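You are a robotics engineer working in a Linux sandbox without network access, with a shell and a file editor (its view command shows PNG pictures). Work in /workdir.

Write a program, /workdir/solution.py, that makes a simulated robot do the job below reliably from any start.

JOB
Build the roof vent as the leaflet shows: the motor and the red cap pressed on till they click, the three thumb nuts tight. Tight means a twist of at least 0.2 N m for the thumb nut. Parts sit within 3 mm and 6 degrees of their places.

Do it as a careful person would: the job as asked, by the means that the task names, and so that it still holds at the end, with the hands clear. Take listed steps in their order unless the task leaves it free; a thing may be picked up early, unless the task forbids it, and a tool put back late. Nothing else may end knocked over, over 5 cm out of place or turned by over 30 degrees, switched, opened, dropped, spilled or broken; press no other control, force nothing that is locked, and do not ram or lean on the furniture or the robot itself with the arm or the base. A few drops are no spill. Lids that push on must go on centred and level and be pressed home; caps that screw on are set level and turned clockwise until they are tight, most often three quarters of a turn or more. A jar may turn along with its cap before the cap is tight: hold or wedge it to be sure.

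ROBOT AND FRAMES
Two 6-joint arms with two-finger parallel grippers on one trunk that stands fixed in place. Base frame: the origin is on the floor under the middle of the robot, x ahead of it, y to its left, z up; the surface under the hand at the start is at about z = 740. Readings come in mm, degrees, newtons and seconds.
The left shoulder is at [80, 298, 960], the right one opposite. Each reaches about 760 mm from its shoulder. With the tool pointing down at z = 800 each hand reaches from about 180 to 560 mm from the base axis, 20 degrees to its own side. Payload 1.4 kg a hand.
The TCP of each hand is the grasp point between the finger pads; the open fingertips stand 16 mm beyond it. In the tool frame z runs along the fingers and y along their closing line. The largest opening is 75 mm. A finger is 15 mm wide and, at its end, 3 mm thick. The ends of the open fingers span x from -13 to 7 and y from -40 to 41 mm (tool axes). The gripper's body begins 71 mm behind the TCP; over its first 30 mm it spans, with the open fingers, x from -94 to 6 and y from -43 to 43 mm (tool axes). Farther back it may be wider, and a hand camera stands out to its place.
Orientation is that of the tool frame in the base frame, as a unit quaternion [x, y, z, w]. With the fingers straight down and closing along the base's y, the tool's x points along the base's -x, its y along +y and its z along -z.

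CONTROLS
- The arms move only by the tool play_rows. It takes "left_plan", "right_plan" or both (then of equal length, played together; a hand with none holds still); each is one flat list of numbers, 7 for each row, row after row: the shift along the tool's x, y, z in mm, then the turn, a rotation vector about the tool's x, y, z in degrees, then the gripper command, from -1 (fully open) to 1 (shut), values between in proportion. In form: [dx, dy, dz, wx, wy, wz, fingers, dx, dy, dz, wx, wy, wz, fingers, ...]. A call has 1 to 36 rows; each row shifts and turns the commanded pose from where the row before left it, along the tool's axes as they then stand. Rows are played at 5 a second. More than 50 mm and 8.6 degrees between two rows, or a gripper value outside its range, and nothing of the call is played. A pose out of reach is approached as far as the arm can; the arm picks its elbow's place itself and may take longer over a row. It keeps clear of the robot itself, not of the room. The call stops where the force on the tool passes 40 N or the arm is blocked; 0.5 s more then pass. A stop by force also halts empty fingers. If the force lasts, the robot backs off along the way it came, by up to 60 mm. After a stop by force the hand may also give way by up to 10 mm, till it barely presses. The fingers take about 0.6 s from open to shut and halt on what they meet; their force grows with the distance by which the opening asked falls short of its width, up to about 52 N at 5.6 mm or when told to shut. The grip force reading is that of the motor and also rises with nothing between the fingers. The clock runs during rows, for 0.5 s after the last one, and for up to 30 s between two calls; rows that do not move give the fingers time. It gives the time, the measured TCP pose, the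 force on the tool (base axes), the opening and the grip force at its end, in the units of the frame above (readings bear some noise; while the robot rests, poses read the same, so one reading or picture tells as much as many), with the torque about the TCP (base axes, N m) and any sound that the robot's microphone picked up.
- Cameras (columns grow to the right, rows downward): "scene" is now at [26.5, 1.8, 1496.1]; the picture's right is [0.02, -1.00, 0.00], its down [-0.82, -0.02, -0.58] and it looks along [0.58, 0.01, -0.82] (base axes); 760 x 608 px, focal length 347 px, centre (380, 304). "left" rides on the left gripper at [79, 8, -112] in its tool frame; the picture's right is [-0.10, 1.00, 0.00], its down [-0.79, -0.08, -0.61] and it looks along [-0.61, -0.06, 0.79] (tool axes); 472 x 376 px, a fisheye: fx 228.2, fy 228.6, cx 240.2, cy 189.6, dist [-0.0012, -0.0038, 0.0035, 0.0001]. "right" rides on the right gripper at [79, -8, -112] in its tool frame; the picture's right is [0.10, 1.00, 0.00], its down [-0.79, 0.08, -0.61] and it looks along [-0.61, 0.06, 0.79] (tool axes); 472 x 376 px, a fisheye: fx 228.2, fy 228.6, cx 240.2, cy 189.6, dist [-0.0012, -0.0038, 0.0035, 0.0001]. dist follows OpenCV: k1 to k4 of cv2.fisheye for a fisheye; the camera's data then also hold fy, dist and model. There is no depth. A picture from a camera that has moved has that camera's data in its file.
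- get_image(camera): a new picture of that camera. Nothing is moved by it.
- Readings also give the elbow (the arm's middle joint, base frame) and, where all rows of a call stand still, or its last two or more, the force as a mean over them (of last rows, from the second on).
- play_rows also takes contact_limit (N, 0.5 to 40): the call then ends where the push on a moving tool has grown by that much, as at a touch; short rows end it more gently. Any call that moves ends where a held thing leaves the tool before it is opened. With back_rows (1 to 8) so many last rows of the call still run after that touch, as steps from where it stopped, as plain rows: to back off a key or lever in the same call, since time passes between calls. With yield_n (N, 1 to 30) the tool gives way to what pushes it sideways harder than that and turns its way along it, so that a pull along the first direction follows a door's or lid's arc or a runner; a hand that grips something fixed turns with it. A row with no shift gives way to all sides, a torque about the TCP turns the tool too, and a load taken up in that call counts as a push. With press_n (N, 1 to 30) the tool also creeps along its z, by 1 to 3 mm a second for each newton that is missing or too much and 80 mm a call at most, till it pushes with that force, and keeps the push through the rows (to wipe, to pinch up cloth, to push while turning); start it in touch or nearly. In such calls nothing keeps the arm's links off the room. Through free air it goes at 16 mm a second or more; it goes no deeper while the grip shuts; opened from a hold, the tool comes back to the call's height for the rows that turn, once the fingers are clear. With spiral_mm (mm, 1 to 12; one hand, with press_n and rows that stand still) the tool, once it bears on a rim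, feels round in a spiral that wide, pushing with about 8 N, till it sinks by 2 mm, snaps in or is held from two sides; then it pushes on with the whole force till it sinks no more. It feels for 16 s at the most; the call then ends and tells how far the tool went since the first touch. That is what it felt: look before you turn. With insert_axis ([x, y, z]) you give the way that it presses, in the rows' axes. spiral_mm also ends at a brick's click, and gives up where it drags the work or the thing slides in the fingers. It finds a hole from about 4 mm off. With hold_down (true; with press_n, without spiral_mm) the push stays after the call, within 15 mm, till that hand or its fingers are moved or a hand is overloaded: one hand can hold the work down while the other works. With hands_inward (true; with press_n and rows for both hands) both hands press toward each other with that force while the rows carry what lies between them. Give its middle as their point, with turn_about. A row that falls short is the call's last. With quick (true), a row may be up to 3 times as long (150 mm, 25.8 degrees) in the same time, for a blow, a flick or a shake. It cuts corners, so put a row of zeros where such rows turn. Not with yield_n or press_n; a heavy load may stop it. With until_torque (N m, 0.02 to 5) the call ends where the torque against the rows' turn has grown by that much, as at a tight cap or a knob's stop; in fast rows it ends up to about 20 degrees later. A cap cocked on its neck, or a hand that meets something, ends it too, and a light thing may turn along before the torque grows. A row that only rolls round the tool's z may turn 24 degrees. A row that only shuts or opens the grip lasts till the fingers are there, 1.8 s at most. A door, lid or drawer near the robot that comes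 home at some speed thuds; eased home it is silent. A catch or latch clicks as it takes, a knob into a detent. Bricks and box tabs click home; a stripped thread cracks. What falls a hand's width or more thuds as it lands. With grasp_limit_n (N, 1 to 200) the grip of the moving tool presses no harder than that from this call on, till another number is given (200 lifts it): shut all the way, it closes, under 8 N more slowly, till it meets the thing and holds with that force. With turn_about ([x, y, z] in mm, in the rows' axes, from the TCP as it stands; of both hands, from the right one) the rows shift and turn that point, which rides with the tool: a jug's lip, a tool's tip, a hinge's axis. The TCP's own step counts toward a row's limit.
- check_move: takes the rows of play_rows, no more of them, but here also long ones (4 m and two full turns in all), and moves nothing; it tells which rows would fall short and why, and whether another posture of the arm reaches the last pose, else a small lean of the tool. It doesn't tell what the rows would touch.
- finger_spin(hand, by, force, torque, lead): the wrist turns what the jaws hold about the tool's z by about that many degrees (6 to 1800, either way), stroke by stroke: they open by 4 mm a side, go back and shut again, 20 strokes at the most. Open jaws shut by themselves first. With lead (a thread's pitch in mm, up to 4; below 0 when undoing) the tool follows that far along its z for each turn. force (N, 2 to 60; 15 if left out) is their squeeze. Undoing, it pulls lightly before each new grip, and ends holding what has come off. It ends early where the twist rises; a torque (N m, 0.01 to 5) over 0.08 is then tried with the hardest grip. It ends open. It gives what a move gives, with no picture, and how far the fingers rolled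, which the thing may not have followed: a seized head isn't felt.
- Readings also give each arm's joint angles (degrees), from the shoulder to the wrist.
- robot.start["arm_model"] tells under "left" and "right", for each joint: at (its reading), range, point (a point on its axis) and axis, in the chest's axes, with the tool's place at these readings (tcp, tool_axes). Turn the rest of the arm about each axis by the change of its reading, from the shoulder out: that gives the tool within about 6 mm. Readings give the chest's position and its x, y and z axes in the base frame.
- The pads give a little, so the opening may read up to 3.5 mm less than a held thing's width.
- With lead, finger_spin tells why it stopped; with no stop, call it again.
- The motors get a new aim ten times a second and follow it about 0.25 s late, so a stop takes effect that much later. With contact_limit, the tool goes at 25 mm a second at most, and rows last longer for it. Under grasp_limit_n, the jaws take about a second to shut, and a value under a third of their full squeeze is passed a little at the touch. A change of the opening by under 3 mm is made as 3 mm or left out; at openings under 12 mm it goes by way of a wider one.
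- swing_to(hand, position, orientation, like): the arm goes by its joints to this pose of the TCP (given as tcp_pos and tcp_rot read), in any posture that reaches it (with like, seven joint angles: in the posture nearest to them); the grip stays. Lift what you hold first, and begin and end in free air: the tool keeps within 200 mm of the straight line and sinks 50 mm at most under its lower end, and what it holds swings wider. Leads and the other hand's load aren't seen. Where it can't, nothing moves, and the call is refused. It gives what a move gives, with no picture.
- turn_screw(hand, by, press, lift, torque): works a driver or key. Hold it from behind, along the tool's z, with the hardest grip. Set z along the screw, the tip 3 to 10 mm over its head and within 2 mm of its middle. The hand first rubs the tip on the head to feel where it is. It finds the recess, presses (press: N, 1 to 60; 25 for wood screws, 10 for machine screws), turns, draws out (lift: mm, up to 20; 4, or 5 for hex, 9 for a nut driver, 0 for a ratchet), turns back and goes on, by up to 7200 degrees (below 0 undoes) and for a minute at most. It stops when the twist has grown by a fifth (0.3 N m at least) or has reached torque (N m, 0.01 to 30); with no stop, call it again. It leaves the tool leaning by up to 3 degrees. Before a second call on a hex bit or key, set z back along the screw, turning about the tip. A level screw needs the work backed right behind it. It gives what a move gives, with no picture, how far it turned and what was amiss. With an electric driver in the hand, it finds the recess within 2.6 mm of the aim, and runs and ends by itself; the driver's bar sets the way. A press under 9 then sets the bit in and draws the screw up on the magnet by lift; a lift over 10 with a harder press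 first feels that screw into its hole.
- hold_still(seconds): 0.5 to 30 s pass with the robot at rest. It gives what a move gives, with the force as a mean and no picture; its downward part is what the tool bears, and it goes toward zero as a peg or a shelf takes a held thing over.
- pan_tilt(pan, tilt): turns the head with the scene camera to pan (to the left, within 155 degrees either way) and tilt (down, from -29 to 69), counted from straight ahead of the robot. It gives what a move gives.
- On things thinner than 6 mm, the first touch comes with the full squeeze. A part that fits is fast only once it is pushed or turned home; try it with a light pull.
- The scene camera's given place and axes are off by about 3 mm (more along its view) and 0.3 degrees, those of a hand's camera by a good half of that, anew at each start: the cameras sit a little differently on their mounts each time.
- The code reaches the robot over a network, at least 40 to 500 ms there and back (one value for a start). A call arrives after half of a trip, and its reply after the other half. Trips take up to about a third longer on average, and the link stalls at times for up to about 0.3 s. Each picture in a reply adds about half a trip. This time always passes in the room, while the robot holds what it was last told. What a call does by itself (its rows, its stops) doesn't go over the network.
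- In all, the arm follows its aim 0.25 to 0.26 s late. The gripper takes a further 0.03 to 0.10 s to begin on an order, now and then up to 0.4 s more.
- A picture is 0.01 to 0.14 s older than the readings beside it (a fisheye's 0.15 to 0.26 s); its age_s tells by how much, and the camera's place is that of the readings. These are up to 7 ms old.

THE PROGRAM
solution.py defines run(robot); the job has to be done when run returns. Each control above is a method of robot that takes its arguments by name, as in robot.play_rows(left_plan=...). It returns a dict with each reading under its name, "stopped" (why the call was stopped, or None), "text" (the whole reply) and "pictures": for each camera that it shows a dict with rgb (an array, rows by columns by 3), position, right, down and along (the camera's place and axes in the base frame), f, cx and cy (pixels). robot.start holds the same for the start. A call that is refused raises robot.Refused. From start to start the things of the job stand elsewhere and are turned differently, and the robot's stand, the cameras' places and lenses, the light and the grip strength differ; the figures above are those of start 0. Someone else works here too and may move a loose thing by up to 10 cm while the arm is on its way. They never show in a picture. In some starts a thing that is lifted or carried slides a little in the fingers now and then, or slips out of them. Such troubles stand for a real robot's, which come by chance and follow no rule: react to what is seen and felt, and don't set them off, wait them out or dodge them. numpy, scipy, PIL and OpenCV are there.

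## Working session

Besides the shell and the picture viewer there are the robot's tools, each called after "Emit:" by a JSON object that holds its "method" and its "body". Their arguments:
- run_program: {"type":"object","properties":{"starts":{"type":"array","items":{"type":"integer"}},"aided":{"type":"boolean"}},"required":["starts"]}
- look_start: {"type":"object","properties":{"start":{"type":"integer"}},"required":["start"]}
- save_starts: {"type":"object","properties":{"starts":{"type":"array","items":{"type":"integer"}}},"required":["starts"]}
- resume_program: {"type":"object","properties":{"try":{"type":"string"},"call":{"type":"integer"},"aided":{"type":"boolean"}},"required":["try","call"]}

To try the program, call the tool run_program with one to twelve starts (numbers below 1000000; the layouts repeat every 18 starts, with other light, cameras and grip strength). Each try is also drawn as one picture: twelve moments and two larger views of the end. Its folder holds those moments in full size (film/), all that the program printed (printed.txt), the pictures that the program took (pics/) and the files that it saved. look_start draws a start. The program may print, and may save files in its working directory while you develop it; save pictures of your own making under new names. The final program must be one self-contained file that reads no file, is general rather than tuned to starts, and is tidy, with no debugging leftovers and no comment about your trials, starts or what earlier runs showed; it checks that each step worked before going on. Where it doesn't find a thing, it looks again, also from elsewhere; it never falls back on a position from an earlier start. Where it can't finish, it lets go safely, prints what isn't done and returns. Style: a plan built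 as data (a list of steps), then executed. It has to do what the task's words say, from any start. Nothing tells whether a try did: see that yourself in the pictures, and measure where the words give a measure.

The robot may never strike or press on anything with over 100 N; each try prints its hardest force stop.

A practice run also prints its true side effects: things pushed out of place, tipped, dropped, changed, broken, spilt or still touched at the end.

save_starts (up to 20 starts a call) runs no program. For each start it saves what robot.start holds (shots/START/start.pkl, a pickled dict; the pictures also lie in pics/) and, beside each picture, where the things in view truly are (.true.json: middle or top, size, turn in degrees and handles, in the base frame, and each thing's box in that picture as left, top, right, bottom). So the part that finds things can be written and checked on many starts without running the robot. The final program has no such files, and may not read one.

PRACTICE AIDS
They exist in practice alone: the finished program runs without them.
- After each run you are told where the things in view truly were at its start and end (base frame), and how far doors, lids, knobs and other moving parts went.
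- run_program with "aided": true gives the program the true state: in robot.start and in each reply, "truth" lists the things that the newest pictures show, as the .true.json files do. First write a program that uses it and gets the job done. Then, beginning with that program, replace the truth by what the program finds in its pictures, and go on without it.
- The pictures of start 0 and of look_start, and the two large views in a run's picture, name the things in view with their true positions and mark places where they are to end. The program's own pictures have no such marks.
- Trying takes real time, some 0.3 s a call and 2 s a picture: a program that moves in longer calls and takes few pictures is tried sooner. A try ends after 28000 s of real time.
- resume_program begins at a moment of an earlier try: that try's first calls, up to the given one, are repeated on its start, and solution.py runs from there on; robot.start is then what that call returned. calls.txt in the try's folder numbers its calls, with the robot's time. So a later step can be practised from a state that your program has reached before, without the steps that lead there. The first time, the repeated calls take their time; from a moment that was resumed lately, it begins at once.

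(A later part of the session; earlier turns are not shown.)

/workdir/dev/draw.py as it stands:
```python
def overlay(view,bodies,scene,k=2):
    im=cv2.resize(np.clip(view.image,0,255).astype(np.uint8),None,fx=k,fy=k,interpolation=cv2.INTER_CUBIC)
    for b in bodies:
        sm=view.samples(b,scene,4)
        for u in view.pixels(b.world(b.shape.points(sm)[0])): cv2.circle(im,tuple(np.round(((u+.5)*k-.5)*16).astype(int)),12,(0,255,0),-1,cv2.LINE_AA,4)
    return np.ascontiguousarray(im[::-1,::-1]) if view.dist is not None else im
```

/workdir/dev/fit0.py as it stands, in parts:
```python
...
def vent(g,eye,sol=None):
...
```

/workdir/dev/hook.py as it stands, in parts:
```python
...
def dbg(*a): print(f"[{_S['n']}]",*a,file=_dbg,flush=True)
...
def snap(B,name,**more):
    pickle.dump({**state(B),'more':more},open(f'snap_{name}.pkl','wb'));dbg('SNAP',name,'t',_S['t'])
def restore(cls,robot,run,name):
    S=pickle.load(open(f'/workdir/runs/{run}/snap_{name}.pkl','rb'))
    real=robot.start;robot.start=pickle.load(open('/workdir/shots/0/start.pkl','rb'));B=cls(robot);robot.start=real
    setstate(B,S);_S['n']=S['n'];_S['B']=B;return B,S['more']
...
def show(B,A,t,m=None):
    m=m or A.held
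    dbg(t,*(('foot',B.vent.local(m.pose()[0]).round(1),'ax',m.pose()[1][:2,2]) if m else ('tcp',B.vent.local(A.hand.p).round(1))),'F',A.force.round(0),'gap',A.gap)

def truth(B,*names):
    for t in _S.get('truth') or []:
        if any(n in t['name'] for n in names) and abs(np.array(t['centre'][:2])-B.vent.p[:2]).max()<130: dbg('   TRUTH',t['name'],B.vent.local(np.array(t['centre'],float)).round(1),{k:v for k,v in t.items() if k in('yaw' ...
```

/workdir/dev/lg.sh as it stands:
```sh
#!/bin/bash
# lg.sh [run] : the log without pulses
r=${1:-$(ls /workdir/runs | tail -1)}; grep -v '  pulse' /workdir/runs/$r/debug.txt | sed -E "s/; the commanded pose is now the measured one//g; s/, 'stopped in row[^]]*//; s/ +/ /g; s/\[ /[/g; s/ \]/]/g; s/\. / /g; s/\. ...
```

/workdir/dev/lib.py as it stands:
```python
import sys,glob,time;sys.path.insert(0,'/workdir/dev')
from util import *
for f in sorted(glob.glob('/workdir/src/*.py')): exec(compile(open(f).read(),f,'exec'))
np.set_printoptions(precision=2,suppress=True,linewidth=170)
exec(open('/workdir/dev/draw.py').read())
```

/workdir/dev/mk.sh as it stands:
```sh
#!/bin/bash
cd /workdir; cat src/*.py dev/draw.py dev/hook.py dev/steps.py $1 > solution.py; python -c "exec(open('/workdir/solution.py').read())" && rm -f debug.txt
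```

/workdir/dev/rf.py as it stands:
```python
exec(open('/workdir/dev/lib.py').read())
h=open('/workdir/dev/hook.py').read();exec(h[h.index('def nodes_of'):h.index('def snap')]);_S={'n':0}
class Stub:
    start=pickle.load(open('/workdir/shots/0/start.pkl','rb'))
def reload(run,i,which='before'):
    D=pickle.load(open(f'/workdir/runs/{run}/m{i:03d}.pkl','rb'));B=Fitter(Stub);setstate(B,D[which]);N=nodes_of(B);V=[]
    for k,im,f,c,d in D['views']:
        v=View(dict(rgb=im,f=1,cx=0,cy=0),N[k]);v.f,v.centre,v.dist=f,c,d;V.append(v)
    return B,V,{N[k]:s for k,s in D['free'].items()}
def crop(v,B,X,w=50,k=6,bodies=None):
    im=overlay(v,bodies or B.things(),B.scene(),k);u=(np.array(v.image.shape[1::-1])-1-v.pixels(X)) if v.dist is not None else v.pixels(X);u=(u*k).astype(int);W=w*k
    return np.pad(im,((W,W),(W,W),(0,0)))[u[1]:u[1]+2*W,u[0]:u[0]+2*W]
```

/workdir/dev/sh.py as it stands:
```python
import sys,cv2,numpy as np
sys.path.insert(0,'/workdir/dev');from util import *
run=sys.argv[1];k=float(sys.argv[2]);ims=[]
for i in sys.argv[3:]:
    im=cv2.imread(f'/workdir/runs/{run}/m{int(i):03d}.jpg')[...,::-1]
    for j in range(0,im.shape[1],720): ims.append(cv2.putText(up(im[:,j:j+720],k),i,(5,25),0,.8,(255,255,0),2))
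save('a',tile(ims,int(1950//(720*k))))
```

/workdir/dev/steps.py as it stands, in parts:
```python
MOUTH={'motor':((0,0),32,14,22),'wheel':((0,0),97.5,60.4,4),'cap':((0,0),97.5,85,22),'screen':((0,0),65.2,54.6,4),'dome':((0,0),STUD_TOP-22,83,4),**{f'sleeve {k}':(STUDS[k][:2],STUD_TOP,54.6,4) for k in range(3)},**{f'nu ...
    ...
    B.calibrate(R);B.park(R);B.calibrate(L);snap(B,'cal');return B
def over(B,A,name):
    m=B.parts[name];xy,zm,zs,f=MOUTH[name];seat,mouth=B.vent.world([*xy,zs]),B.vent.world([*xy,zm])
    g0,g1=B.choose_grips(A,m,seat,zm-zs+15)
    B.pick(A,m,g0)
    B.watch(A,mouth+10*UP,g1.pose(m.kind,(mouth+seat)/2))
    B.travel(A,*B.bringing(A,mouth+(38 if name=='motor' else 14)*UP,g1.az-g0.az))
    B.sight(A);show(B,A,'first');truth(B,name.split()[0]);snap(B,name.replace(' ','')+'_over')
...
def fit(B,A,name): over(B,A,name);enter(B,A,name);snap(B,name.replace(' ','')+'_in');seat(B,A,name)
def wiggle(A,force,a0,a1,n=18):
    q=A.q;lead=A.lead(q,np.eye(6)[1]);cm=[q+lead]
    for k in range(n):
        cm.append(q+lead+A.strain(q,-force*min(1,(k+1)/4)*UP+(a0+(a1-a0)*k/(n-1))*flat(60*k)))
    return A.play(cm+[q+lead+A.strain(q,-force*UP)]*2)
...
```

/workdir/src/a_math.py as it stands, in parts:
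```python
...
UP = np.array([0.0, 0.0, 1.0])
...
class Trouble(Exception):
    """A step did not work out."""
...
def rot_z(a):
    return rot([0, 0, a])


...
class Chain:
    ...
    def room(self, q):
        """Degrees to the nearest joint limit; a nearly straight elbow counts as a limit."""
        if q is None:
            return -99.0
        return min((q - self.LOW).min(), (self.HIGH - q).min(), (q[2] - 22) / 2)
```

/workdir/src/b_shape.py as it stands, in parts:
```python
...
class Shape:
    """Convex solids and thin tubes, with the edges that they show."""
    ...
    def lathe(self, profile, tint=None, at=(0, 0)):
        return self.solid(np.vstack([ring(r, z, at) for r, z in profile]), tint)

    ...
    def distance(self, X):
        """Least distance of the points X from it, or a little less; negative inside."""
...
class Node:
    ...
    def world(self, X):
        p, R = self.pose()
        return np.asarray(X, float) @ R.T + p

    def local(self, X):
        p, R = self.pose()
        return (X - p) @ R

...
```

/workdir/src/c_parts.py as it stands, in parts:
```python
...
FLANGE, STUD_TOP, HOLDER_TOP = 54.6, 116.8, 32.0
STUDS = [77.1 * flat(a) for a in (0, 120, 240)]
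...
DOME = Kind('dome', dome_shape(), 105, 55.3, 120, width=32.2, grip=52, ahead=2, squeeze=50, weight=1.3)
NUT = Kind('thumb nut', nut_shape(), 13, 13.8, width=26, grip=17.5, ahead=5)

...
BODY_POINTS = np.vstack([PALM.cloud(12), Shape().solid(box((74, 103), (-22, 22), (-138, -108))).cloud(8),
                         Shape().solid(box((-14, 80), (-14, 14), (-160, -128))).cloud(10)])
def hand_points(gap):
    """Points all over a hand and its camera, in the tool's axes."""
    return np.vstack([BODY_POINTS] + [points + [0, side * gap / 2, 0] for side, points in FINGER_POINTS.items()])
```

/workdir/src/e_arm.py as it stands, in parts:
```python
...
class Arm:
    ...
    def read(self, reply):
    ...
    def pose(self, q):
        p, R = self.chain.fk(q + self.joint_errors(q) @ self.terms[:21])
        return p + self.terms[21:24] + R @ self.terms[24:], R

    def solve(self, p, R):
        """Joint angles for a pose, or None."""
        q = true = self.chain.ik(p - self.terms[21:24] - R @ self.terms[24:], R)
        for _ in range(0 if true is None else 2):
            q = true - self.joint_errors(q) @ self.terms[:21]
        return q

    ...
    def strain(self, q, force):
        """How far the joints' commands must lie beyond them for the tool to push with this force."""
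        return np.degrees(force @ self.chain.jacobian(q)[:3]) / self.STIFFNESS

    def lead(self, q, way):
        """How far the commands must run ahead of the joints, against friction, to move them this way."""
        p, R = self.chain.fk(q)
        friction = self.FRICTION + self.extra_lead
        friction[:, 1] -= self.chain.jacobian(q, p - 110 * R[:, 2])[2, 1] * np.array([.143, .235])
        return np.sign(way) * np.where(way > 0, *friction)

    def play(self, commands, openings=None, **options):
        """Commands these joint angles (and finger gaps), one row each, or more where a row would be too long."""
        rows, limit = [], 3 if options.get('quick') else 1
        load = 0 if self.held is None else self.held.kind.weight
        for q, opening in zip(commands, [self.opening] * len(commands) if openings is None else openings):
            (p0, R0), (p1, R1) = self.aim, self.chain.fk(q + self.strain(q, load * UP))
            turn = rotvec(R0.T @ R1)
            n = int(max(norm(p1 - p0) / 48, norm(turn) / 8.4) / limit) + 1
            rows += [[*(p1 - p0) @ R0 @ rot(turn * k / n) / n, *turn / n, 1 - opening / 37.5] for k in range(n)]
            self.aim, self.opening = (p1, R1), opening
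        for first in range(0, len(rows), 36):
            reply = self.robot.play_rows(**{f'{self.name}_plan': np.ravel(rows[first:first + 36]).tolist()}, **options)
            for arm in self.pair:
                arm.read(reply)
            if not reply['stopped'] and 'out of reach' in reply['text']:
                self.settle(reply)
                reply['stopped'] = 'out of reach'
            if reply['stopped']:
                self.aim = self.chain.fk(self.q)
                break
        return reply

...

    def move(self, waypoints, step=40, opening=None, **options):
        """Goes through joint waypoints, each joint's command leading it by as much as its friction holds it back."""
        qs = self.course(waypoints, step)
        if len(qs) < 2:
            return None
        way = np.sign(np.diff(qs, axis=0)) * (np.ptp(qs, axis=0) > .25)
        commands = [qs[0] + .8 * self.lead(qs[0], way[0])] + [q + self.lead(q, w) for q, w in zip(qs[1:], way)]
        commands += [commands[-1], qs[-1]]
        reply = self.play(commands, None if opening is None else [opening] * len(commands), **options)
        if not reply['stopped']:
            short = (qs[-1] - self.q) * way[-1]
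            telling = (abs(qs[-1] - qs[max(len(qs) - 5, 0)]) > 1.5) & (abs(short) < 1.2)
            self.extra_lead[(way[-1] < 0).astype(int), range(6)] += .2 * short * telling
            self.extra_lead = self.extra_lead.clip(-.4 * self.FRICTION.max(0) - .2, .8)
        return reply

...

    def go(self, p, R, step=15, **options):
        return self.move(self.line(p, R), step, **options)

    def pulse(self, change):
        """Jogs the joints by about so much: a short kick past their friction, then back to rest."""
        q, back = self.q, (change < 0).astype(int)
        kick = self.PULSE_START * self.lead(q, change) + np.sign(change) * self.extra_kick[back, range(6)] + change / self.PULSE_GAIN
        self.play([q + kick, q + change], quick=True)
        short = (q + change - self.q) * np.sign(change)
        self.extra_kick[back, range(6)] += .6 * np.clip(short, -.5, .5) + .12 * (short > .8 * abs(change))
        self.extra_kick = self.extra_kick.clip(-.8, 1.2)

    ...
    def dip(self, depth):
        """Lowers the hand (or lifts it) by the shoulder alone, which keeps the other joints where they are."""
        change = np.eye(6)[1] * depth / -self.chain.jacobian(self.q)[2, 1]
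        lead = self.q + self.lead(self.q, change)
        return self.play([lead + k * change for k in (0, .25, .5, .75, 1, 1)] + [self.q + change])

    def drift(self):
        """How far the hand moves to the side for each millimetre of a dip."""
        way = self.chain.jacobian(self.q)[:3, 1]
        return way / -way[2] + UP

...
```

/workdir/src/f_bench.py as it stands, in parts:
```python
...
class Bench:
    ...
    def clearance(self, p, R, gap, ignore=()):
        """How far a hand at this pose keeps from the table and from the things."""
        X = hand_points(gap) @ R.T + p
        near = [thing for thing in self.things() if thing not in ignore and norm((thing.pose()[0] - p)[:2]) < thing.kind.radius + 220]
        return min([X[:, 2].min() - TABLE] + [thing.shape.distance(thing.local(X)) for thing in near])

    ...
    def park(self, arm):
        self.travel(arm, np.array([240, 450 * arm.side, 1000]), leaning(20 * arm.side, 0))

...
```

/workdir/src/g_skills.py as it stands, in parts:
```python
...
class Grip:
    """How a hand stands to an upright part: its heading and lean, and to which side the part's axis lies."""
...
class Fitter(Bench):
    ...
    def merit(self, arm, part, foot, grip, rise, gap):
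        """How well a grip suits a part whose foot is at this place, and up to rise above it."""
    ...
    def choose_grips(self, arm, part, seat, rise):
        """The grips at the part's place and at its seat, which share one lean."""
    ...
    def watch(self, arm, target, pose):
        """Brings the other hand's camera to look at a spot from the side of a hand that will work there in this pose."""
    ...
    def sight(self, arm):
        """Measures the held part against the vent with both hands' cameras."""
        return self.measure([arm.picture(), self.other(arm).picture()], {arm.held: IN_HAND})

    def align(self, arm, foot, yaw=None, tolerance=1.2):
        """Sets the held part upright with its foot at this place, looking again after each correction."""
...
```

```bash
cd /workdir && dev/lg.sh | grep -vE '\] (trim|move|M[0-9])' | cut -c1-200
```

```text
[42] grips [(-46, 35, 1), (-29, 35, 1)]
[48] jaws (0, 40, 7) gap 27.1 grip 36.3 F [-0 -0 -0]
[53] first foot [-3.1 -0.7 107.8] ax [0 0] F [2 -1 0] gap 27.1
[53] TRUTH fan wheel [-8.4 -7.7 120] {'yaw': -54.0, 'tilt': 1, 'foot_top_z': [847.0, 872.0]}
[53] SNAP wheel_over t 127.9
[55] settle [-0.09 -0.04 0.02 -0.05 0.02 0.08] [0.1 -0.6 -0.5] 1.0
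[66] PROBE (0, 1.5) touch [-0.3 1.9 0.1] then [-0.5 -0.4 -12.9] [0.01 -0.01]
[74] PROBE (-1.5, 0) touch [-2.4 0.9 0.3] then [-0.5 -0.2 -10.5] [0.02 -0.01]
[85] PROBE (2, -1) touch [3.2 -1.2 0.5] then [3.5 -1.8 0.5] [0 -0.01]
[91] aligned foot [0.3 -0.2 101] ax [0.02 -0.02] F [0 -1 -1] gap 27.1
[91] TRUTH fan wheel [-5.4 -7.7 113] {'yaw': -52.0, 'tilt': 2, 'foot_top_z': [839.0, 867.0]}
[92] dipped foot [-0.7 0.5 96.7] ax [0.02 -0.02] F [3 -1 1] gap 27.1
[93] wiggled foot [-1 0.2 83] ax [0.03 -0.02] F [3 -1 2] gap 27.1
[94] lowered foot [-0.4 0.1 65.5] ax [0.02 -0.02] F [-4 3 0] gap 27.1
[95] pushed 4 foot [-0.3 0.1 62.9] ax [0.03 -0.02] F [-2 0 -0] gap 27.1
[96] jaws (45.6,) gap 46.2 grip 0.2 F [-1 -0 -0]
[99] placed wheel [-0.15 -0.04 61.73] [0 0]
[99] TRUTH fan wheel [-6.4 -6.7 74] {'yaw': -52.0, 'tilt': 0, 'foot_top_z': [802.0, 826.0]}
[99] SNAP wheel t 202.2
[99] grips [(6, 55, 1), (-29, 55, 1)]
[105] jaws (0, 40, 7) gap 17.8 grip 36.2 F [-0 -0 -0]
[110] first foot [-0.5 0.5 109.1] ax [0.04 -0.03] F [1 -0 1] gap 17.8
[110] TRUTH shaft cap [-6.4 -6.7 119] {'yaw': -115.0, 'tilt': 1, 'foot_top_z': [850.0, 868.0]}
[110] SNAP cap_over t 227.3
[130] aligned foot [0.6 -0 101.5] ax [0.05 -0.03] F [1 -0 0] gap 17.8
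[130] TRUTH shaft cap [-5.4 -7.7 111] {'yaw': -114.0, 'tilt': 0, 'foot_top_z': [842.0, 860.0]}
[131] dipped foot [-0.1 0.9 96.3] ax [0.06 -0.03] F [1 -1 0] gap 17.8
[132] wiggled foot [-0.9 1 88] ax [0.06 -0.03] F [1 1 2] gap 17.8
[132] SNAP cap_in t 259.2
[133] lowered foot [0.5 -0.4 86.8] ax [0.06 -0.03] F [0 -0 2] gap 17.8
[134] !! None ['heard: snap']
[134] pushed 12 foot [0.8 -0.1 85.6] ax [0.05 -0.03] F [-4 2 4] gap 17.8
[134] {'heard': 'snap'}
[135] jaws (33.2,) gap 32.8 grip 0.1 F [-0 -1 0]
[138] placed cap [0.21 -0.34 86.05] [-0.01 -0]
[138] TRUTH shaft cap [-5.4 -7.7 95] {'yaw': -114.0, 'tilt': 0, 'foot_top_z': [826.0, 844.0]}
[138] SNAP cap t 267.4
[138] END robot t 267.4 real 340 cpu 18
```

```bash
cd /workdir && cat > dev/x5.py <<'E'
@guarded
def run(robot):
    B,_=restore(Fitter,robot,'016_start0','cap');L,R=B.arms
    for n in ('screen','sleeve 0','sleeve 2','sleeve 1'): fit(B,L,n)
    B.park(L)
    fit(B,R,'dome')
E
dev/mk.sh dev/x5.py
```

```text
(no output)
```

Emit:
{"method": "resume_program", "body": {"try": "016_start0", "call": 138, "aided": true}}

```text
start 0: the program ran to its end; ended at 525 s after 124 calls; force stops 0; side effects: none; picture: runs/017_start0/film.png
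truly, at the start (base frame, mm): fan wheel middle [627.0, 190.0, 752.0], turned -73.0 degrees; fly screen middle [667.0, 397.0, 764.0], turned -61.0 degrees; vent dome middle [559.0, -236.0, 768.0], turned -93.0 degrees; spacer sleeve middle [479.0, 293.0, 777.0], turned -80.0 degrees; spacer sleeve middle [488.0, 244.0, 777.0], turned -80.0 degrees; spacer sleeve middle [496.0, 195.0, 777.0], turned -80.0 degrees; fan motor middle [467.0, 344.0, 786.0], turned -80.0 degrees; shaft cap middle [411.0, 334.0, 761.0], turned -80.0 degrees; thumb nut middle [424.0, 284.0, 759.0], turned -80.0 degrees; thumb nut middle [432.0, 235.0, 759.0], turned -80.0 degrees; thumb nut middle [441.0, 185.0, 759.0], turned -80.0 degrees; parts board middle [456.0, 264.0, 752.0], turned -80.0 degrees
truly, at the end (base frame, mm): fly screen middle [581.0, 1.0, 820.0], turned -115.0 degrees; vent dome middle [580.0, 0.0, 854.0], turned -90.0 degrees; spacer sleeve middle [541.0, 66.0, 821.0], turned -128.0 degrees; thumb nut middle [425.0, 284.0, 759.0], turned -81.0 degrees; thumb nut middle [433.0, 234.0, 759.0], turned -80.0 degrees; thumb nut middle [441.0, 185.0, 759.0], turned -81.0 degrees; parts board middle [456.0, 264.0, 752.0], turned -81.0 degrees; leaflet middle [864.0, -22.0, 873.0], turned -77.0 degrees
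```

```bash
cd /workdir && dev/lg.sh | grep -vE '\] (trim|move|M[0-9])' | cut -c1-200
```

```text
[138] grips [(9, 40, -1), (-41, 40, -1)]
[144] jaws (0, 40, 7) gap 3.4 grip 52.2 F [-0 -0 -0]
[149] first foot [-0.7 -1.8 77.9] ax [0.01 0] F [-1 1 -1] gap 3.4
[149] TRUTH fly screen [-5.4 -8.7 102] {'yaw': -109.0, 'tilt': 0, 'foot_top_z': [817.0, 867.0]}
[149] SNAP screen_over t 293.9
[155] aligned foot [0.7 0.9 67.4] ax [0.01 -0.01] F [4 -1 -0] gap 3.4
[155] TRUTH fly screen [-4.4 -7.7 92] {'yaw': -109.0, 'tilt': 1, 'foot_top_z': [806.0, 857.0]}
[156] dipped foot [-0.9 1.9 61.7] ax [0.02 -0.01] F [0 -1 -0] gap 3.4
[157] wiggled foot [-3 1.1 55.3] ax [0.03 -0.01] F [-2 0 4] gap 3.4
[157] SNAP screen_in t 308.9
[158] lowered foot [-2 0.4 57] ax [0.02 -0.01] F [5 -2 2] gap 3.4
[159] pushed 4 foot [-1 -0.1 56.8] ax [0.02 -0] F [1 -1 1] gap 3.4
[160] jaws (19,) gap 19.3 grip 0.0 F [1 -0 1]
[163] placed screen [0.09 -1.49 55.85] [0 0.01]
[163] TRUTH fly screen [-5.4 -8.7 80] {'yaw': -109.0, 'tilt': 0, 'foot_top_z': [796.0, 845.0]}
[163] SNAP screen t 316.9
[163] grips [(0, 60, 1), (-38, 60, 1)]
[169] jaws (0, 40, 7) gap 12.8 grip 36.8 F [0 -0 0]
[174] first foot [76.5 2.2 125.4] ax [0.03 -0.01] F [-0 -0 -1] gap 12.6
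[174] TRUTH spacer sleeve [71.6 -4.7 151] {'yaw': -116.0, 'tilt': 1, 'foot_top_z': [866.0, 916.0]}
[174] SNAP sleeve0_over t 342.9
[179] aligned foot [77 -0.5 119.9] ax [0.02 -0.01] F [1 -0 0] gap 12.6
[179] TRUTH spacer sleeve [71.6 -7.7 146] {'yaw': -118.0, 'tilt': 1, 'foot_top_z': [860.0, 911.0]}
[180] dipped foot [76.6 -0.1 115.7] ax [0.02 -0.01] F [4 -2 1] gap 12.6
[181] wiggled foot [73.4 1.2 102.2] ax [0.04 -0.02] F [-1 1 1] gap 12.2
[181] SNAP sleeve0_in t 357.3
[182] lowered foot [75.3 -0.5 60.8] ax [0.03 -0.02] F [0 1 3] gap 12.2
[183] pushed 4 foot [75.3 -0.6 61.2] ax [0.03 -0.02] F [-0 0 2] gap 12.2
[184] jaws (29.4,) gap 29.2 grip 0.0 F [3 -1 0]
[187] placed sleeve 0 [77.14 -0.15 62.68] [-0 -0.01]
[187] TRUTH spacer sleeve [70.6 -7.7 81] {'yaw': -108.0, 'tilt': 0, 'foot_top_z': [796.0, 846.0]}
[187] SNAP sleeve0 t 366.5
[187] grips [(0, 40, 1), (-36, 40, 1)]
[196] jaws (0, 40, 7) gap 12.8 grip 35.2 F [0 0 -1]
[201] first foot [-40.5 -69.7 136] ax [0.02 -0.03] F [1 -0 1] gap 12.8
[201] TRUTH spacer sleeve [-45.3 -76.8 161] {'yaw': -117.0, 'tilt': 1, 'foot_top_z': [876.0, 926.0]}
[201] TRUTH spacer sleeve [70.6 -7.7 81] {'yaw': -108.0, 'tilt': 0, 'foot_top_z': [796.0, 846.0]}
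[201] SNAP sleeve2_over t 395.5
[205] aligned foot [-39.2 -67.3 119.7] ax [0 -0.01] F [2 -1 -0] gap 12.8
[205] TRUTH spacer sleeve [-44.3 -74.7 144] {'yaw': -117.0, 'tilt': 3, 'foot_top_z': [859.0, 910.0]}
[205] TRUTH spacer sleeve [70.6 -7.7 81] {'yaw': -108.0, 'tilt': 0, 'foot_top_z': [796.0, 846.0]}
[206] dipped foot [-40.4 -66.6 116.4] ax [0.01 -0.01] F [-0 0 0] gap 12.8
[207] wiggled foot [-41.5 -66.5 104.7] ax [0.02 -0.02] F [-0 1 1] gap 12.6
[207] SNAP sleeve2_in t 409.9
[208] lowered foot [-39.1 -68 56.7] ax [0.01 -0.02] F [4 -4 4] gap 12.6
[209] pushed 4 foot [-39.1 -67.9 56.7] ax [0.01 -0.02] F [-0 -0 1] gap 12.6
[210] jaws (29.4,) gap 29.6 grip 0.0 F [0 -1 0]
[213] placed sleeve 2 [-39.07 -67.72 56.27] [0.01 -0.01]
[213] TRUTH spacer sleeve [-43.3 -74.7 81] {'yaw': -116.0, 'tilt': 0, 'foot_top_z': [796.0, 846.0]}
[213] TRUTH spacer sleeve [70.6 -7.7 81] {'yaw': -108.0, 'tilt': 0, 'foot_top_z': [796.0, 846.0]}
[213] SNAP sleeve2 t 419.2
[213] grips [(-6, 35, 1), (-61, 35, 1)]
[219] jaws (0, 40, 7) gap 12.2 grip 40.5 F [-0 1 -0]
[224] first foot [-39.7 72 125.5] ax [0.01 0] F [1 0 -1] gap 12.2
[224] TRUTH spacer sleeve [-43.3 -74.7 81] {'yaw': -116.0, 'tilt': 0, 'foot_top_z': [796.0, 846.0]}
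[224] TRUTH spacer sleeve [-44.4 63.3 150] {'yaw': -128.0, 'tilt': 2, 'foot_top_z': [865.0, 915.0]}
[224] TRUTH spacer sleeve [70.6 -7.7 81] {'yaw': -108.0, 'tilt': 0, 'foot_top_z': [796.0, 846.0]}
[224] SNAP sleeve1_over t 445.6
[230] aligned foot [-38.9 66.1 120.3] ax [0.02 -0.01] F [-0 -0 -0] gap 12.2
[230] TRUTH spacer sleeve [-43.3 -74.7 81] {'yaw': -116.0, 'tilt': 0, 'foot_top_z': [796.0, 846.0]}
[230] TRUTH spacer sleeve [-43.4 57.3 145] {'yaw': -130.0, 'tilt': 1, 'foot_top_z': [860.0, 910.0]}
[230] TRUTH spacer sleeve [70.6 -7.7 81] {'yaw': -108.0, 'tilt': 0, 'foot_top_z': [796.0, 846.0]}
[231] dipped foot [-39.4 66.3 116.6] ax [0.03 -0.01] F [4 -0 2] gap 12.2
[232] wiggled foot [-40.6 66.9 103.5] ax [0.04 -0.02] F [1 -1 2] gap 12.2
[232] SNAP sleeve1_in t 461.5
[233] lowered foot [-39.6 66.7 68.3] ax [0.03 -0.01] F [-0 0 6] gap 12.2
[234] pushed 4 foot [-39.8 66.4 69] ax [0.03 -0.01] F [-1 1 2] gap 12.2
[235] jaws (29.4,) gap 29.2 grip 0.0 F [2 0 0]
[238] placed sleeve 1 [-37.91 66.57 65.11] [-0.01 -0]
[238] TRUTH spacer sleeve [-43.3 -74.7 81] {'yaw': -116.0, 'tilt': 0, 'foot_top_z': [796.0, 846.0]}
[238] TRUTH spacer sleeve [-43.4 58.3 81] {'yaw': -129.0, 'tilt': 0, 'foot_top_z': [796.0, 846.0]}
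[238] TRUTH spacer sleeve [70.6 -7.7 81] {'yaw': -108.0, 'tilt': 0, 'foot_top_z': [796.0, 846.0]}
[238] SNAP sleeve1 t 470.9
[239] grips [(20, 35, 1), (23, 35, 1)]
[245] jaws (0, 50, 7) gap 33.2 grip 51.9 F [1 -0 2]
[250] first foot [-5.2 3 105.2] ax [0.02 -0] F [-3 -2 -2] gap 33.2
[250] TRUTH vent dome [-10.4 -3.7 134] {'yaw': -89.0, 'tilt': 1, 'foot_top_z': [844.0, 904.0]}
[250] SNAP dome_over t 503.5
[254] aligned foot [-0.5 -0.2 98.9] ax [0 0.02] F [0 1 -1] gap 33.2
[254] TRUTH vent dome [-5.4 -7.7 127] {'yaw': -90.0, 'tilt': 1, 'foot_top_z': [837.0, 897.0]}
[255] dipped foot [-1.3 -0.5 97] ax [0.01 0.02] F [-1 -1 -1] gap 33.2
[256] wiggled foot [-2.4 -0.5 85.7] ax [0.02 0.03] F [-2 -2 -0] gap 33.2
[256] SNAP dome_in t 516.4
[257] lowered foot [0.9 0.8 86.5] ax [0.01 0.02] F [2 1 2] gap 33.2
[258] pushed 4 foot [0.8 0.5 86.4] ax [0.01 0.01] F [-4 -1 0] gap 33.2
[259] jaws (48.2,) gap 48.1 grip 0.0 F [1 0 1]
[262] placed dome [0.68 -0.01 85.35] [0 0]
[262] TRUTH vent dome [-4.4 -7.7 114] {'yaw': -90.0, 'tilt': 0, 'foot_top_z': [826.0, 882.0]}
[262] SNAP dome t 524.2
[262] END robot t 524.2 real 504 cpu 29
```

```bash
cd /workdir && python dev/sh.py 017_start0 0.9 22 23; ls runs/017_start0/m0*.jpg | tail -1; cat > dev/t13.py <<'E'
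exec(open('/workdir/dev/rf.py').read())
import glob
B,V,F=reload('017_start0',len(glob.glob('runs/017_start0/m0*.jpg')),'after')
for A in B.arms:
  for k in range(3):
    foot=B.vent.world(STUDS[k]+110*UP);s=f'{A.name} stud{k}:'
    for lean in range(20,85,10):
        ok=[az for az in range(-150,151,3) if A.room(*Grip(az,lean).pose(NUT,foot))>3 and B.clearance(*Grip(az,lean).pose(NUT,foot),40)>.5]
        s+=f'  {lean}:'+(f'[{ok[0]},{ok[-1]}]' + ('*' if len(ok)<(ok[-1]-ok[0])/3+1 else '') if ok else '-')
    print(s)
E
python dev/t13.py
```

```text
runs/017_start0/m026.jpg
left stud0:  20:-  30:-  40:-  50:[-51,-3]  60:[-69,-48]  70:[-78,-63]  80:[-84,-66]
left stud1:  20:[-78,-45]  30:[-75,-48]  40:[-81,-42]  50:[-96,-24]  60:[-102,48]  70:[-102,48]  80:[-99,48]
left stud2:  20:-  30:-  40:-  50:[-93,-75]  60:[-72,24]  70:[-60,27]  80:[-48,30]
right stud0:  20:-  30:-  40:-  50:[-3,54]  60:[48,69]  70:[63,78]  80:[66,84]
right stud1:  20:-  30:-  40:-  50:[66,93]  60:[-24,72]  70:[-27,57]  80:[-30,48]
right stud2:  20:[54,66]  30:[57,63]  40:[51,69]  50:[33,87]  60:[-51,102]  70:[-51,102]  80:[-48,99]
```

View /workdir/v/a.png

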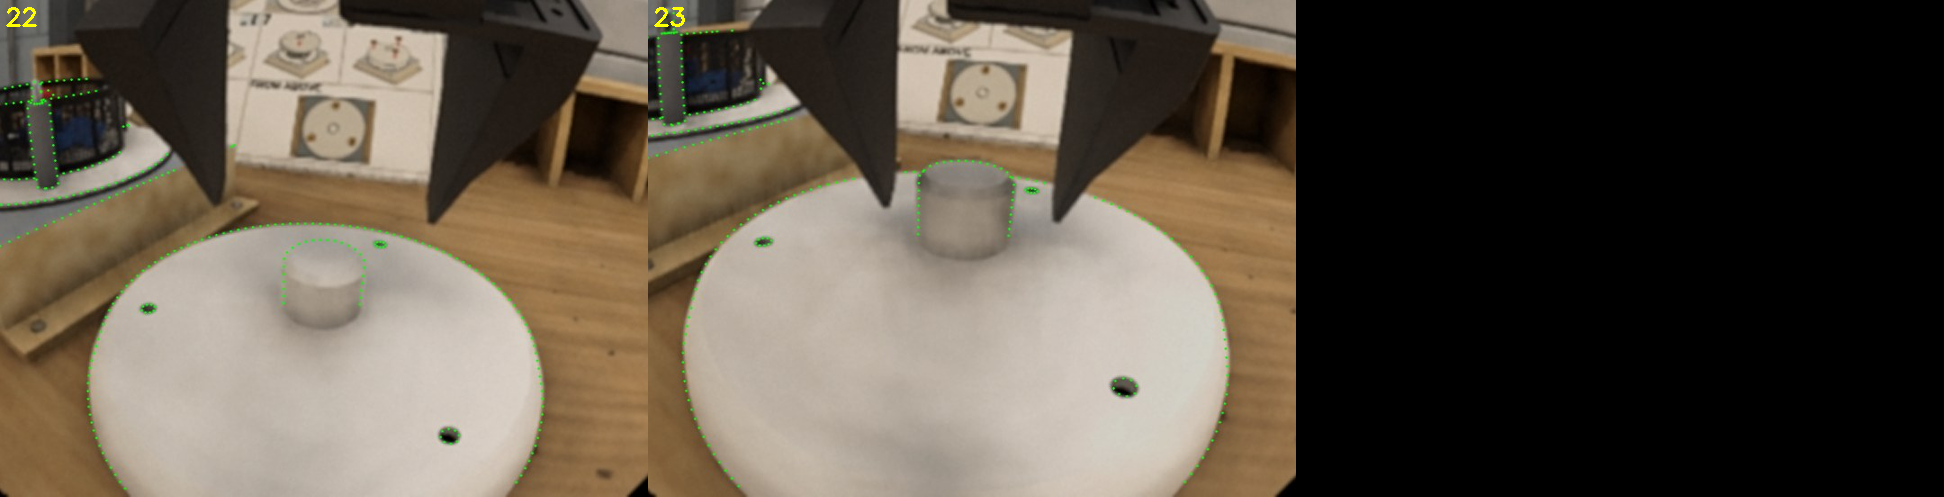

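```bash
cd /workdir && cat > dev/t13.py <<'E'
exec(open('/workdir/dev/rf.py').read())
import glob
B,V,F=reload('017_start0',len(glob.glob('runs/017_start0/m0*.jpg')),'after')
print(B.vent.p,B.left.terms.round(1))
knob=Shape().lathe([(16.1, 31), (16.1, 55.3)]);D=B.parts['dome']
def runs(ok):
    out=[]
    for a in ok:
        if out and a==out[-1][1]+3: out[-1][1]=a
        else: out.append([a,a])
    return ''.join(str(o).replace(' ','') for o in out) or '-'
for A in B.arms[:1]:
  for k in range(3):
    foot=B.vent.world(STUDS[k]+113*UP)
    for lean in range(35,85,5):
        P={az:Grip(az,lean).pose(NUT,foot) for az in range(-150,151,3)}
        X={az:hand_points(40)@R.T+p for az,(p,R) in P.items()}
        print(k,lean,'reach',runs([az for az in P if A.room(*P[az])>3]),'knob',runs([az for az in P if A.room(*P[az])>3 and knob.distance(D.local(X[az]))>5]),'body',runs([az for az in P if A.room(*P[az])>3 and min(t.shape.distance(t.local(BODY_POINTS@P[az][1].T+P[az][0])) for t in (D,B.vent))>8]),'low',round((BODY_POINTS@P[0][1].T+P[0][0])[:,2].min()-740))
E
python dev/t13.py
```

```text
[584.38   7.72 740.  ] [-0.3 -0.9 -0.1  0.2 -1.2 -1.4 -0.8 -0.1 -0.3  0.   0.   0.1  0.1 -0.1 -0.  -0.1 -0.1 -0.1 -0.1  0.   0.1  6.   9.5 -0.4  0.6  0.1 -0.1]
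0 35 reach - knob - body - low 160
0 40 reach - knob - body - low 147
0 45 reach - knob - body - low 134
0 50 reach [-51,-3] knob [-51,-3] body [-51,-3] low 121
0 55 reach [-60,6] knob [-60,-51][-39,6] body [-60,-48] low 108
0 60 reach [-69,15] knob [-69,-54][-30,15] body [-69,-54] low 95
0 65 reach [-72,18] knob [-72,-57][-12,12] body [-72,-60] low 83
0 70 reach [-78,24] knob [-78,-57][0,0] body [-78,-66] low 71
0 75 reach [-81,27] knob [-81,-57] body [-81,-72] low 59
0 80 reach [-84,30] knob [-84,-57] body [-84,-72] low 48
1 35 reach [-99,45] knob [-99,45] body [-99,45] low 160
1 40 reach [-99,48] knob [-99,48] body [-99,48] low 147
1 45 reach [-102,48] knob [-102,48] body [-102,48] low 134
1 50 reach [-102,48] knob [-102,48] body [-102,48] low 121
1 55 reach [-102,48] knob [-102,48] body [-102,48] low 108
1 60 reach [-102,48] knob [-102,48] body [-102,48] low 95
1 65 reach [-102,48] knob [-102,48] body [-102,48] low 83
1 70 reach [-102,48] knob [-102,48] body [-102,48] low 71
1 75 reach [-99,48] knob [-99,48] body [-99,48] low 59
1 80 reach [-99,48] knob [-99,48] body [-99,42] low 48
2 35 reach [-66,-9] knob [-66,-9] body [-66,-9] low 160
2 40 reach [-78,3] knob [-78,3] body [-78,3] low 147
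2 45 reach [-87,12] knob [-87,12] body [-87,12] low 134
2 50 reach [-90,15] knob [-90,15] body [-90,15] low 121
2 55 reach [-96,21] knob [-96,21] body [-72,21] low 108
2 60 reach [-99,24] knob [-99,-90][-66,24] body [-66,24] low 95
2 65 reach [-99,24] knob [-66,24] body [-60,24] low 83
2 70 reach [-102,27] knob [-66,27] body [-54,27] low 71
2 75 reach [-102,27] knob [-66,27] body [-51,27] low 59
2 80 reach [-105,30] knob [-66,30] body [-45,30] low 48
```

```bash
cd /workdir && python - <<'E'
p='src/e_arm.py';s=open(p).read()
s=s.replace("def move(self, waypoints, step=40, opening=None, **options):","def move(self, waypoints, step=40, opening=None, press=0, **options):")
s=s.replace("[q + self.lead(q, w) for q, w in zip(qs[1:], way)]\n","[q + self.lead(q, w) + self.strain(q, -press * UP) for q, w in zip(qs[1:], way)]\n")
s=s.replace("        if not reply['stopped']:\n            short","        if not reply['stopped'] and not press:\n            short")
s=s.replace('''    def go(self''','''    def arc(self, centre, angle, rise=0):
        """Joint waypoints that carry the hand round an upright axis."""
        n = int(abs(angle) / 5) + 1
        turns = [(rot_z(angle * k / n), rise * k / n * UP) for k in range(1, n + 1)]
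        qs = [self.solve(centre + turn @ (self.hand.p - centre) + shift, turn @ self.hand.R) for turn, shift in turns]
        if min(map(self.chain.room, qs)) < -1:
            raise Trouble(f'the {self.name} arm cannot reach there')
        return qs

    def go(self''')
open(p,'w').write(s)
p='dev/steps.py';s=open(p).read()
s=s.replace("def over(B,A,name):","def over(B,A,name,g=None):").replace("g0,g1=B.choose_grips(A,m,seat,zm-zs+15)","g0,g1=g or B.choose_grips(A,m,seat,zm-zs+15)")
s=s.replace("B.watch(A,mouth+10*UP,g1.pose(m.kind,(mouth+seat)/2))","B.watch(A,mouth+10*UP,g1.pose(m.kind,(mouth+seat)/2)) if not g else None")
open(p,'w').write(s)
E
sed -i 's/width=26, grip=17.5, ahead=5/width=26, grip=19, ahead=4/' src/c_parts.py
cat > dev/x5.py <<'E'
@guarded
def run(robot):
    B,_=restore(Fitter,robot,'017_start0','dome');L,R=B.arms
    name='nut 0';m=B.parts[name];mouth=B.vent.world(STUDS[1]+STUD_TOP*UP);MOUTH[name]=MOUTH['nut 1']
    B.park(L)
    B.watch(L,mouth,Grip(-45,45).pose(NUT,mouth))
    g0=max([Grip(az,45) for az in range(-60,30,10)],key=lambda g:B.merit(L,m,m.pose()[0],g,40,48));dbg(g0,B.merit(L,m,m.pose()[0],g0,40,48))
    over(B,L,name,(g0,Grip(25,45)))
    B.align(L,mouth+2.5*UP-2.5*L.drift());show(B,L,'aligned');truth(B,'nut');snap(B,'nut_al')
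    L.dip(B.vent.local(m.pose()[0])[2]-STUD_TOP+3);show(B,L,'dipped')
    wiggle(L,3,1.5,3.5);show(B,L,'wiggled');B.sight(L);show(B,L,'seen');truth(B,'nut');snap(B,'nut_in')
    for i in range(3):
        L.move(L.arc(m.pose()[0],-30),15,press=3);show(B,L,'turned');dbg(L.torque)
        B.sight(L);show(B,L,'seen');truth(B,'nut')
    snap(B,'nut_turned')
E
dev/mk.sh dev/x5.py
```

```text
(no output)
```

Emit:
{"method": "resume_program", "body": {"try": "017_start0", "call": 262, "aided": true}}

```text
start 0: the program ran to its end; ended at 618 s after 75 calls; force stops 0; side effects: vent nut2 is still touched; picture: runs/018_start0/film.png
truly, at the start (base frame, mm): fan wheel middle [627.0, 190.0, 752.0], turned -73.0 degrees; fly screen middle [667.0, 397.0, 764.0], turned -61.0 degrees; vent dome middle [559.0, -236.0, 768.0], turned -93.0 degrees; spacer sleeve middle [479.0, 293.0, 777.0], turned -80.0 degrees; spacer sleeve middle [488.0, 244.0, 777.0], turned -80.0 degrees; spacer sleeve middle [496.0, 195.0, 777.0], turned -80.0 degrees; fan motor middle [467.0, 344.0, 786.0], turned -80.0 degrees; shaft cap middle [411.0, 334.0, 761.0], turned -80.0 degrees; thumb nut middle [424.0, 284.0, 759.0], turned -80.0 degrees; thumb nut middle [432.0, 235.0, 759.0], turned -80.0 degrees; thumb nut middle [441.0, 185.0, 759.0], turned -80.0 degrees; parts board middle [456.0, 264.0, 752.0], turned -80.0 degrees
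truly, at the end (base frame, mm): vent dome middle [580.0, 1.0, 854.0], turned -90.0 degrees; spacer sleeve middle [541.0, -67.0, 821.0], turned -116.0 degrees; thumb nut middle [425.0, 284.0, 759.0], turned -81.0 degrees; thumb nut middle [433.0, 234.0, 759.0], turned -81.0 degrees; thumb nut middle [539.0, 72.0, 874.0], turned -39.0 degrees; parts board middle [456.0, 264.0, 752.0], turned -81.0 degrees; leaflet middle [864.0, -22.0, 873.0], turned -77.0 degrees
              ^^^^^^^^^^^^^^^^^^^^^^^^^^^^^^^^^^^^^^^^
  File "solution.py", line 1083, in f
    try: r=getattr(s.r,name)(**k)
           ~~~~~~~~~~~~~~~~~^^^^^
           ~~~~~~~~~~~~^^
Refused: it found no way there; nothing moved
```

```bash
cd /workdir && dev/lg.sh | grep -vE '\] (trim)' | cut -c1-200
```

```text
[263] move l to [240 449 999] err [-0.4 -1.2 -1.2] dq [-43 -46 42 21 43 51] eq [0.2 0.2 0.1 0.2 -0 -0.2] F [1 0 0] gap 75.0
[264] move r to [440 -24 932] err [-0 -1.2 0.3] dq [3 -43 70 -37 -10 -12] eq [-0.3 -0.2 0.3 -0.1 -0.4 -0] F [0 -0 0] gap 75.0
[264] Grip(az=-20, lean=45, side=1) 23.61361626207819
[265] move l to [431 199 811] err [-1.1 0.4 -1.8] dq [51 16 39 -102 -3 13] eq [-0 0.2 0.1 -0 -0.1 0] F [-0 -0 0] gap 75.0
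[266] M1 l[-0.3 -0.1 -0.3][-0.1 0.1 -0] nut 0[0 -0 0.1][0.1 -0.1 0] 0.82/40 vent 0.78/91
[267] move l to [442 194 774] err [3.7 -0.9 1.1] dq [0 10 -2 -9 0 0] eq [0 0.3 -0.6 -0 0.2 -0] F [1 -0 -0] gap 51.2
[268] M2 l[0 0.1 -0.3][0.1 -0 0] nut 0[0.1 0.3 0.1][0 0 -0] 0.50/29 vent 0.59/58
[270] jaws (0, 40, 7) gap 25.8 grip 35.4 F [0 -0 0]
[271] move l to [442 194 795] err [-0.4 -0.1 -2.2] dq [-0 -6 -1 6 -0 -0] eq [0 0.4 -0.1 -0.1 -0 -0] F [0 -0 -1] gap 25.8
[272] !! None ['left hand out of reach, approached as far as the arm can: row 13 (row 13: the arm would meet the other arm; short by 8.0 mm and 2.0 degrees)']
[273] move l to [542 73 889] err [-8.8 8.3 17.2] dq [18 22 -68 63 39 53] eq [-1 -4.1 2.6 0.6 -3.5 -4.7] F [-5 4 -1] gap 25.8
[275] M3 l[0.8 1.6 0.2][-0.1 -0.1 0.5] r[0.1 -1.3 -0.2][-0.1 0.1 -0.2] nut 0[0.8 0.5 -0.9][0.3 -1.2 -0.3] 0.47/34 vent 0.95/198
[275] first foot [-48.3 76.4 148.3] ax [0.01 0] F [-5 4 -1] gap 25.8
[275] TRUTH thumb nut [-52.4 69.2 155] {'yaw': -39.0, 'tilt': 2, 'foot_top_z': [887.0, 903.0]}
[275] SNAP nut0_over t 553.7
[276] !! None ['left hand out of reach, approached as far as the arm can: row 2 (row 2: the arm would meet the other arm; short by 11.0 mm and 1.0 degrees)']
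[277] move l to [543 73 880] err [-9.7 10.3 26.2] dq [1 4 -1 -4 1 0] eq [-0.5 -4 0.6 4.1 -0.4 0.2] F [-4 2 -1] gap 25.8
[278] !! None ['left hand out of reach, approached as far as the arm can: row 1 (row 1: the arm would meet the other arm; short by 29.0 mm and 2.0 degrees)']
[280] !! None ['left hand out of reach, approached as far as the arm can: row 1 (row 1: the arm would meet the other arm; short by 33.0 mm and 2.0 degrees)']
[282] !! None ['left hand out of reach, approached as far as the arm can: row 1 (row 1: the arm would meet the other arm; short by 37.0 mm and 3.0 degrees)']
[284] !! None ['left hand out of reach, approached as far as the arm can: row 1 (row 1: the arm would meet the other arm; short by 40.0 mm and 3.0 degrees)']
[286] !! None ['left hand out of reach, approached as far as the arm can: row 1 (row 1: the arm would meet the other arm; short by 41.0 mm and 4.0 degrees)']
[288] !! None ['left hand out of reach, approached as far as the arm can: row 1 (row 1: the arm would meet the other arm; short by 41.0 mm and 4.0 degrees)']
[290] !! None ['left hand out of reach, approached as far as the arm can: row 1 (row 1: the arm would meet the other arm; short by 42.0 mm and 4.0 degrees)']
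[292] !! None ['left hand out of reach, approached as far as the arm can: row 1 (row 1: the arm would meet the other arm; short by 41.0 mm and 4.0 degrees)']
[295] M4 l[-0.4 -0.9 -0.2][-0 0.1 -0.2] r[-0.1 -0.2 0.2][-0 0 0] nut 0[0.4 0.1 -0.5][0 -0 -0.1] 0.46/33 vent 0.95/200
[296] !! None ['left hand out of reach, approached as far as the arm can: row 2 (row 2: the arm would meet the other arm; short by 10.0 mm and 1.0 degrees)']
[297] move l to [544 73 880] err [-11.3 8.8 24.7] dq [0 4 -1 -4 1 0] eq [-0.3 -4.1 1.1 3.7 -0.7 -0.1] F [-5 4 -1] gap 25.8
[298] !! None ['left hand out of reach, approached as far as the arm can: row 1 (row 1: the arm would meet the other arm; short by 38.0 mm and 3.0 degrees)']
[300] !! None ['left hand out of reach, approached as far as the arm can: row 1 (row 1: the arm would meet the other arm; short by 42.0 mm and 4.0 degrees)']
[302] !! None ['left hand out of reach, approached as far as the arm can: row 1 (row 1: the arm would meet the other arm; short by 42.0 mm and 4.0 degrees)']
[304] !! None ['left hand out of reach, approached as far as the arm can: row 1 (row 1: the arm would meet the other arm; short by 42.0 mm and 4.0 degrees)']
[306] !! None ['left hand out of reach, approached as far as the arm can: row 1 (row 1: the arm would meet the other arm; short by 40.0 mm and 4.0 degrees)']
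[308] !! None ['left hand out of reach, approached as far as the arm can: row 1 (row 1: the arm would meet the other arm; short by 42.0 mm and 4.0 degrees)']
[310] !! None ['left hand out of reach, approached as far as the arm can: row 1 (row 1: the arm would meet the other arm; short by 42.0 mm and 4.0 degrees)']
[312] !! None ['left hand out of reach, approached as far as the arm can: row 1 (row 1: the arm would meet the other arm; short by 42.0 mm and 4.0 degrees)']
[315] M5 l[-0.2 -0.7 -0.1][-0 0.1 -0.1] r[-0.1 -0.2 0][-0 0 0] nut 0[0 0.1 -0.1][-0.2 -0.1 0.1] 0.47/34 vent 0.94/199
[316] !! None ['left hand out of reach, approached as far as the arm can: row 1 (row 1: the arm would meet the other arm; short by 4.0 mm and 1.0 degrees)']
[317] move l to [544 74 880] err [-12.1 8.1 23.6] dq [0 4 -1 -4 1 0] eq [-0.2 -3.9 0.9 4 -0.5 -0] F [-2 2 -0] gap 25.8
[318] !! None ['left hand out of reach, approached as far as the arm can: row 1 (row 1: the arm would meet the other arm; short by 37.0 mm and 3.0 degrees)']
[320] !! None ['left hand out of reach, approached as far as the arm can: row 1 (row 1: the arm would meet the other arm; short by 39.0 mm and 3.0 degrees)']
[322] !! None ['left hand out of reach, approached as far as the arm can: row 1 (row 1: the arm would meet the other arm; short by 39.0 mm and 3.0 degrees)']
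[324] !! None ['left hand out of reach, approached as far as the arm can: row 1 (row 1: the arm would meet the other arm; short by 38.0 mm and 3.0 degrees)']
[326] !! None ['left hand out of reach, approached as far as the arm can: row 1 (row 1: the arm would meet the other arm; short by 41.0 mm and 4.0 degrees)']
[328] !! None ['left hand out of reach, approached as far as the arm can: row 1 (row 1: the arm would meet the other arm; short by 41.0 mm and 4.0 degrees)']
[330] !! None ['left hand out of reach, approached as far as the arm can: row 1 (row 1: the arm would meet the other arm; short by 39.0 mm and 3.0 degrees)']
[332] !! None ['left hand out of reach, approached as far as the arm can: row 1 (row 1: the arm would meet the other arm; short by 39.0 mm and 3.0 degrees)']
[335] M6 l[0.1 -0.4 0.1][-0.1 -0 -0] r[-0.1 -0.1 -0][0 0 -0] nut 0[0.3 0.1 -0.5][-0.2 0.2 0.2] 0.42/31 vent 0.91/194
[336] !! None ['left hand out of reach, approached as far as the arm can: row 4 (row 4: the arm would meet the other arm; short by 5.0 mm and 0.0 degrees)']
[336] REFUSED swing_to it found no way there; nothing moved
[336] Traceback (most recent call last):
 File "solution.py", line 1140, in run
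 try: f(R)
 ~^^^
 File "solution.py", line 1206, in run
 B.align(L,mouth+2.5*UP-2.5*L.drift());show(B,L,'aligned');truth(B,'nut');snap(B,'nut_al')
 ~~~~~~~^^^^^^^^^^^^^^^^^^^^^^^^^^^^^^
 File "solution.py", line 1050, in align
 arm.go(p + 3 * UP, R)
 ~~~~~~^^^^^^^^^^^^^^^
 File "solution.py", line 745, in go
 return self.move(self.line(p, R), step, **options)
 ~~~~~~~~~^^^^^^^^^^^^^^^^^^^^^^^^^^^^^^^^^^
 File "solution.py", line 1111, in <lambda>
 o=getattr(cls,name);setattr(cls,name,lambda s,*a,**k:f(o,s,*a,**k))
 ~^^^^^^^^^^^^
 File "solution.py", line 1124, in _
 q0=A.q;r=o(A,w,*a,**k);dbg('move',A.name[0],'to',A.pose(w[-1])[0].round(0),'err',(A.hand.p-A.pose(w[-1])[0]).round(1),'dq',(w[-1]-q0).round(0),'eq',(A.q-w[-1]).round(1),'F',A.force.round(0),'gap',A.g
 ~^^^^^^^^^^^^
 File "solution.py", line 717, in move
 reply = self.play(commands, None if opening is None else [opening] * len(commands), **options)
 File "solution.py", line 686, in play
 self.settle(reply)
 ~~~~~~~~~~~^^^^^^^
 File "solution.py", line 695, in settle
 self.robot.swing_to(hand=self.name, position=reply[f'{self.name}_tcp_pos'], orientation=reply[f'{self.name}_tcp_rot'],
 ~~~~~~~~~~~~~~~~~~~^^^^^^^^^^^^^^^^^^^^^^^^^^^^^^^^^^^^^^^^^^^^^^^^^^^^^^^^^^^^^^^^^^^^^^^^^^^^^^^^^^^^^^^^^^^^^^^^^^^
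 like=reply[f'{self.name}_joint angles'])
 ^^^^^^^^^^^^^^^^^^^^^^^^^^^^^^^^^^^^^^^^
 File "solution.py", line 1083, in f
 try: r=getattr(s.r,name)(**k)
 ~~~~~~~~~~~~~~~~~^^^^^
 ~~~~~~~~~~~~^^
Refused: it found no way there; nothing moved

[336] END robot t 618.0 real 169 cpu 7
```

```bash
cd /workdir && python - <<'E'
p='src/e_arm.py';s=open(p).read()
s=s.replace("""        self.extra_kick[back""","""        if reply['stopped']:
            raise Trouble(f'the {self.name} arm is hindered')
        self.extra_kick[back""").replace("        self.play([q + kick, q + change], quick=True)","        reply = self.play([q + kick, q + change], quick=True)")
open(p,'w').write(s)
E
sed -i 's/Grip(-45,45).pose(NUT,mouth)/Grip(-20,45).pose(NUT,mouth)/; s/(g0,Grip(25,45))/(g0,Grip(-20,45))/; s/,-30),15/,-25),15/' dev/x5.py; dev/mk.sh dev/x5.py
```

```text
(no output)
```

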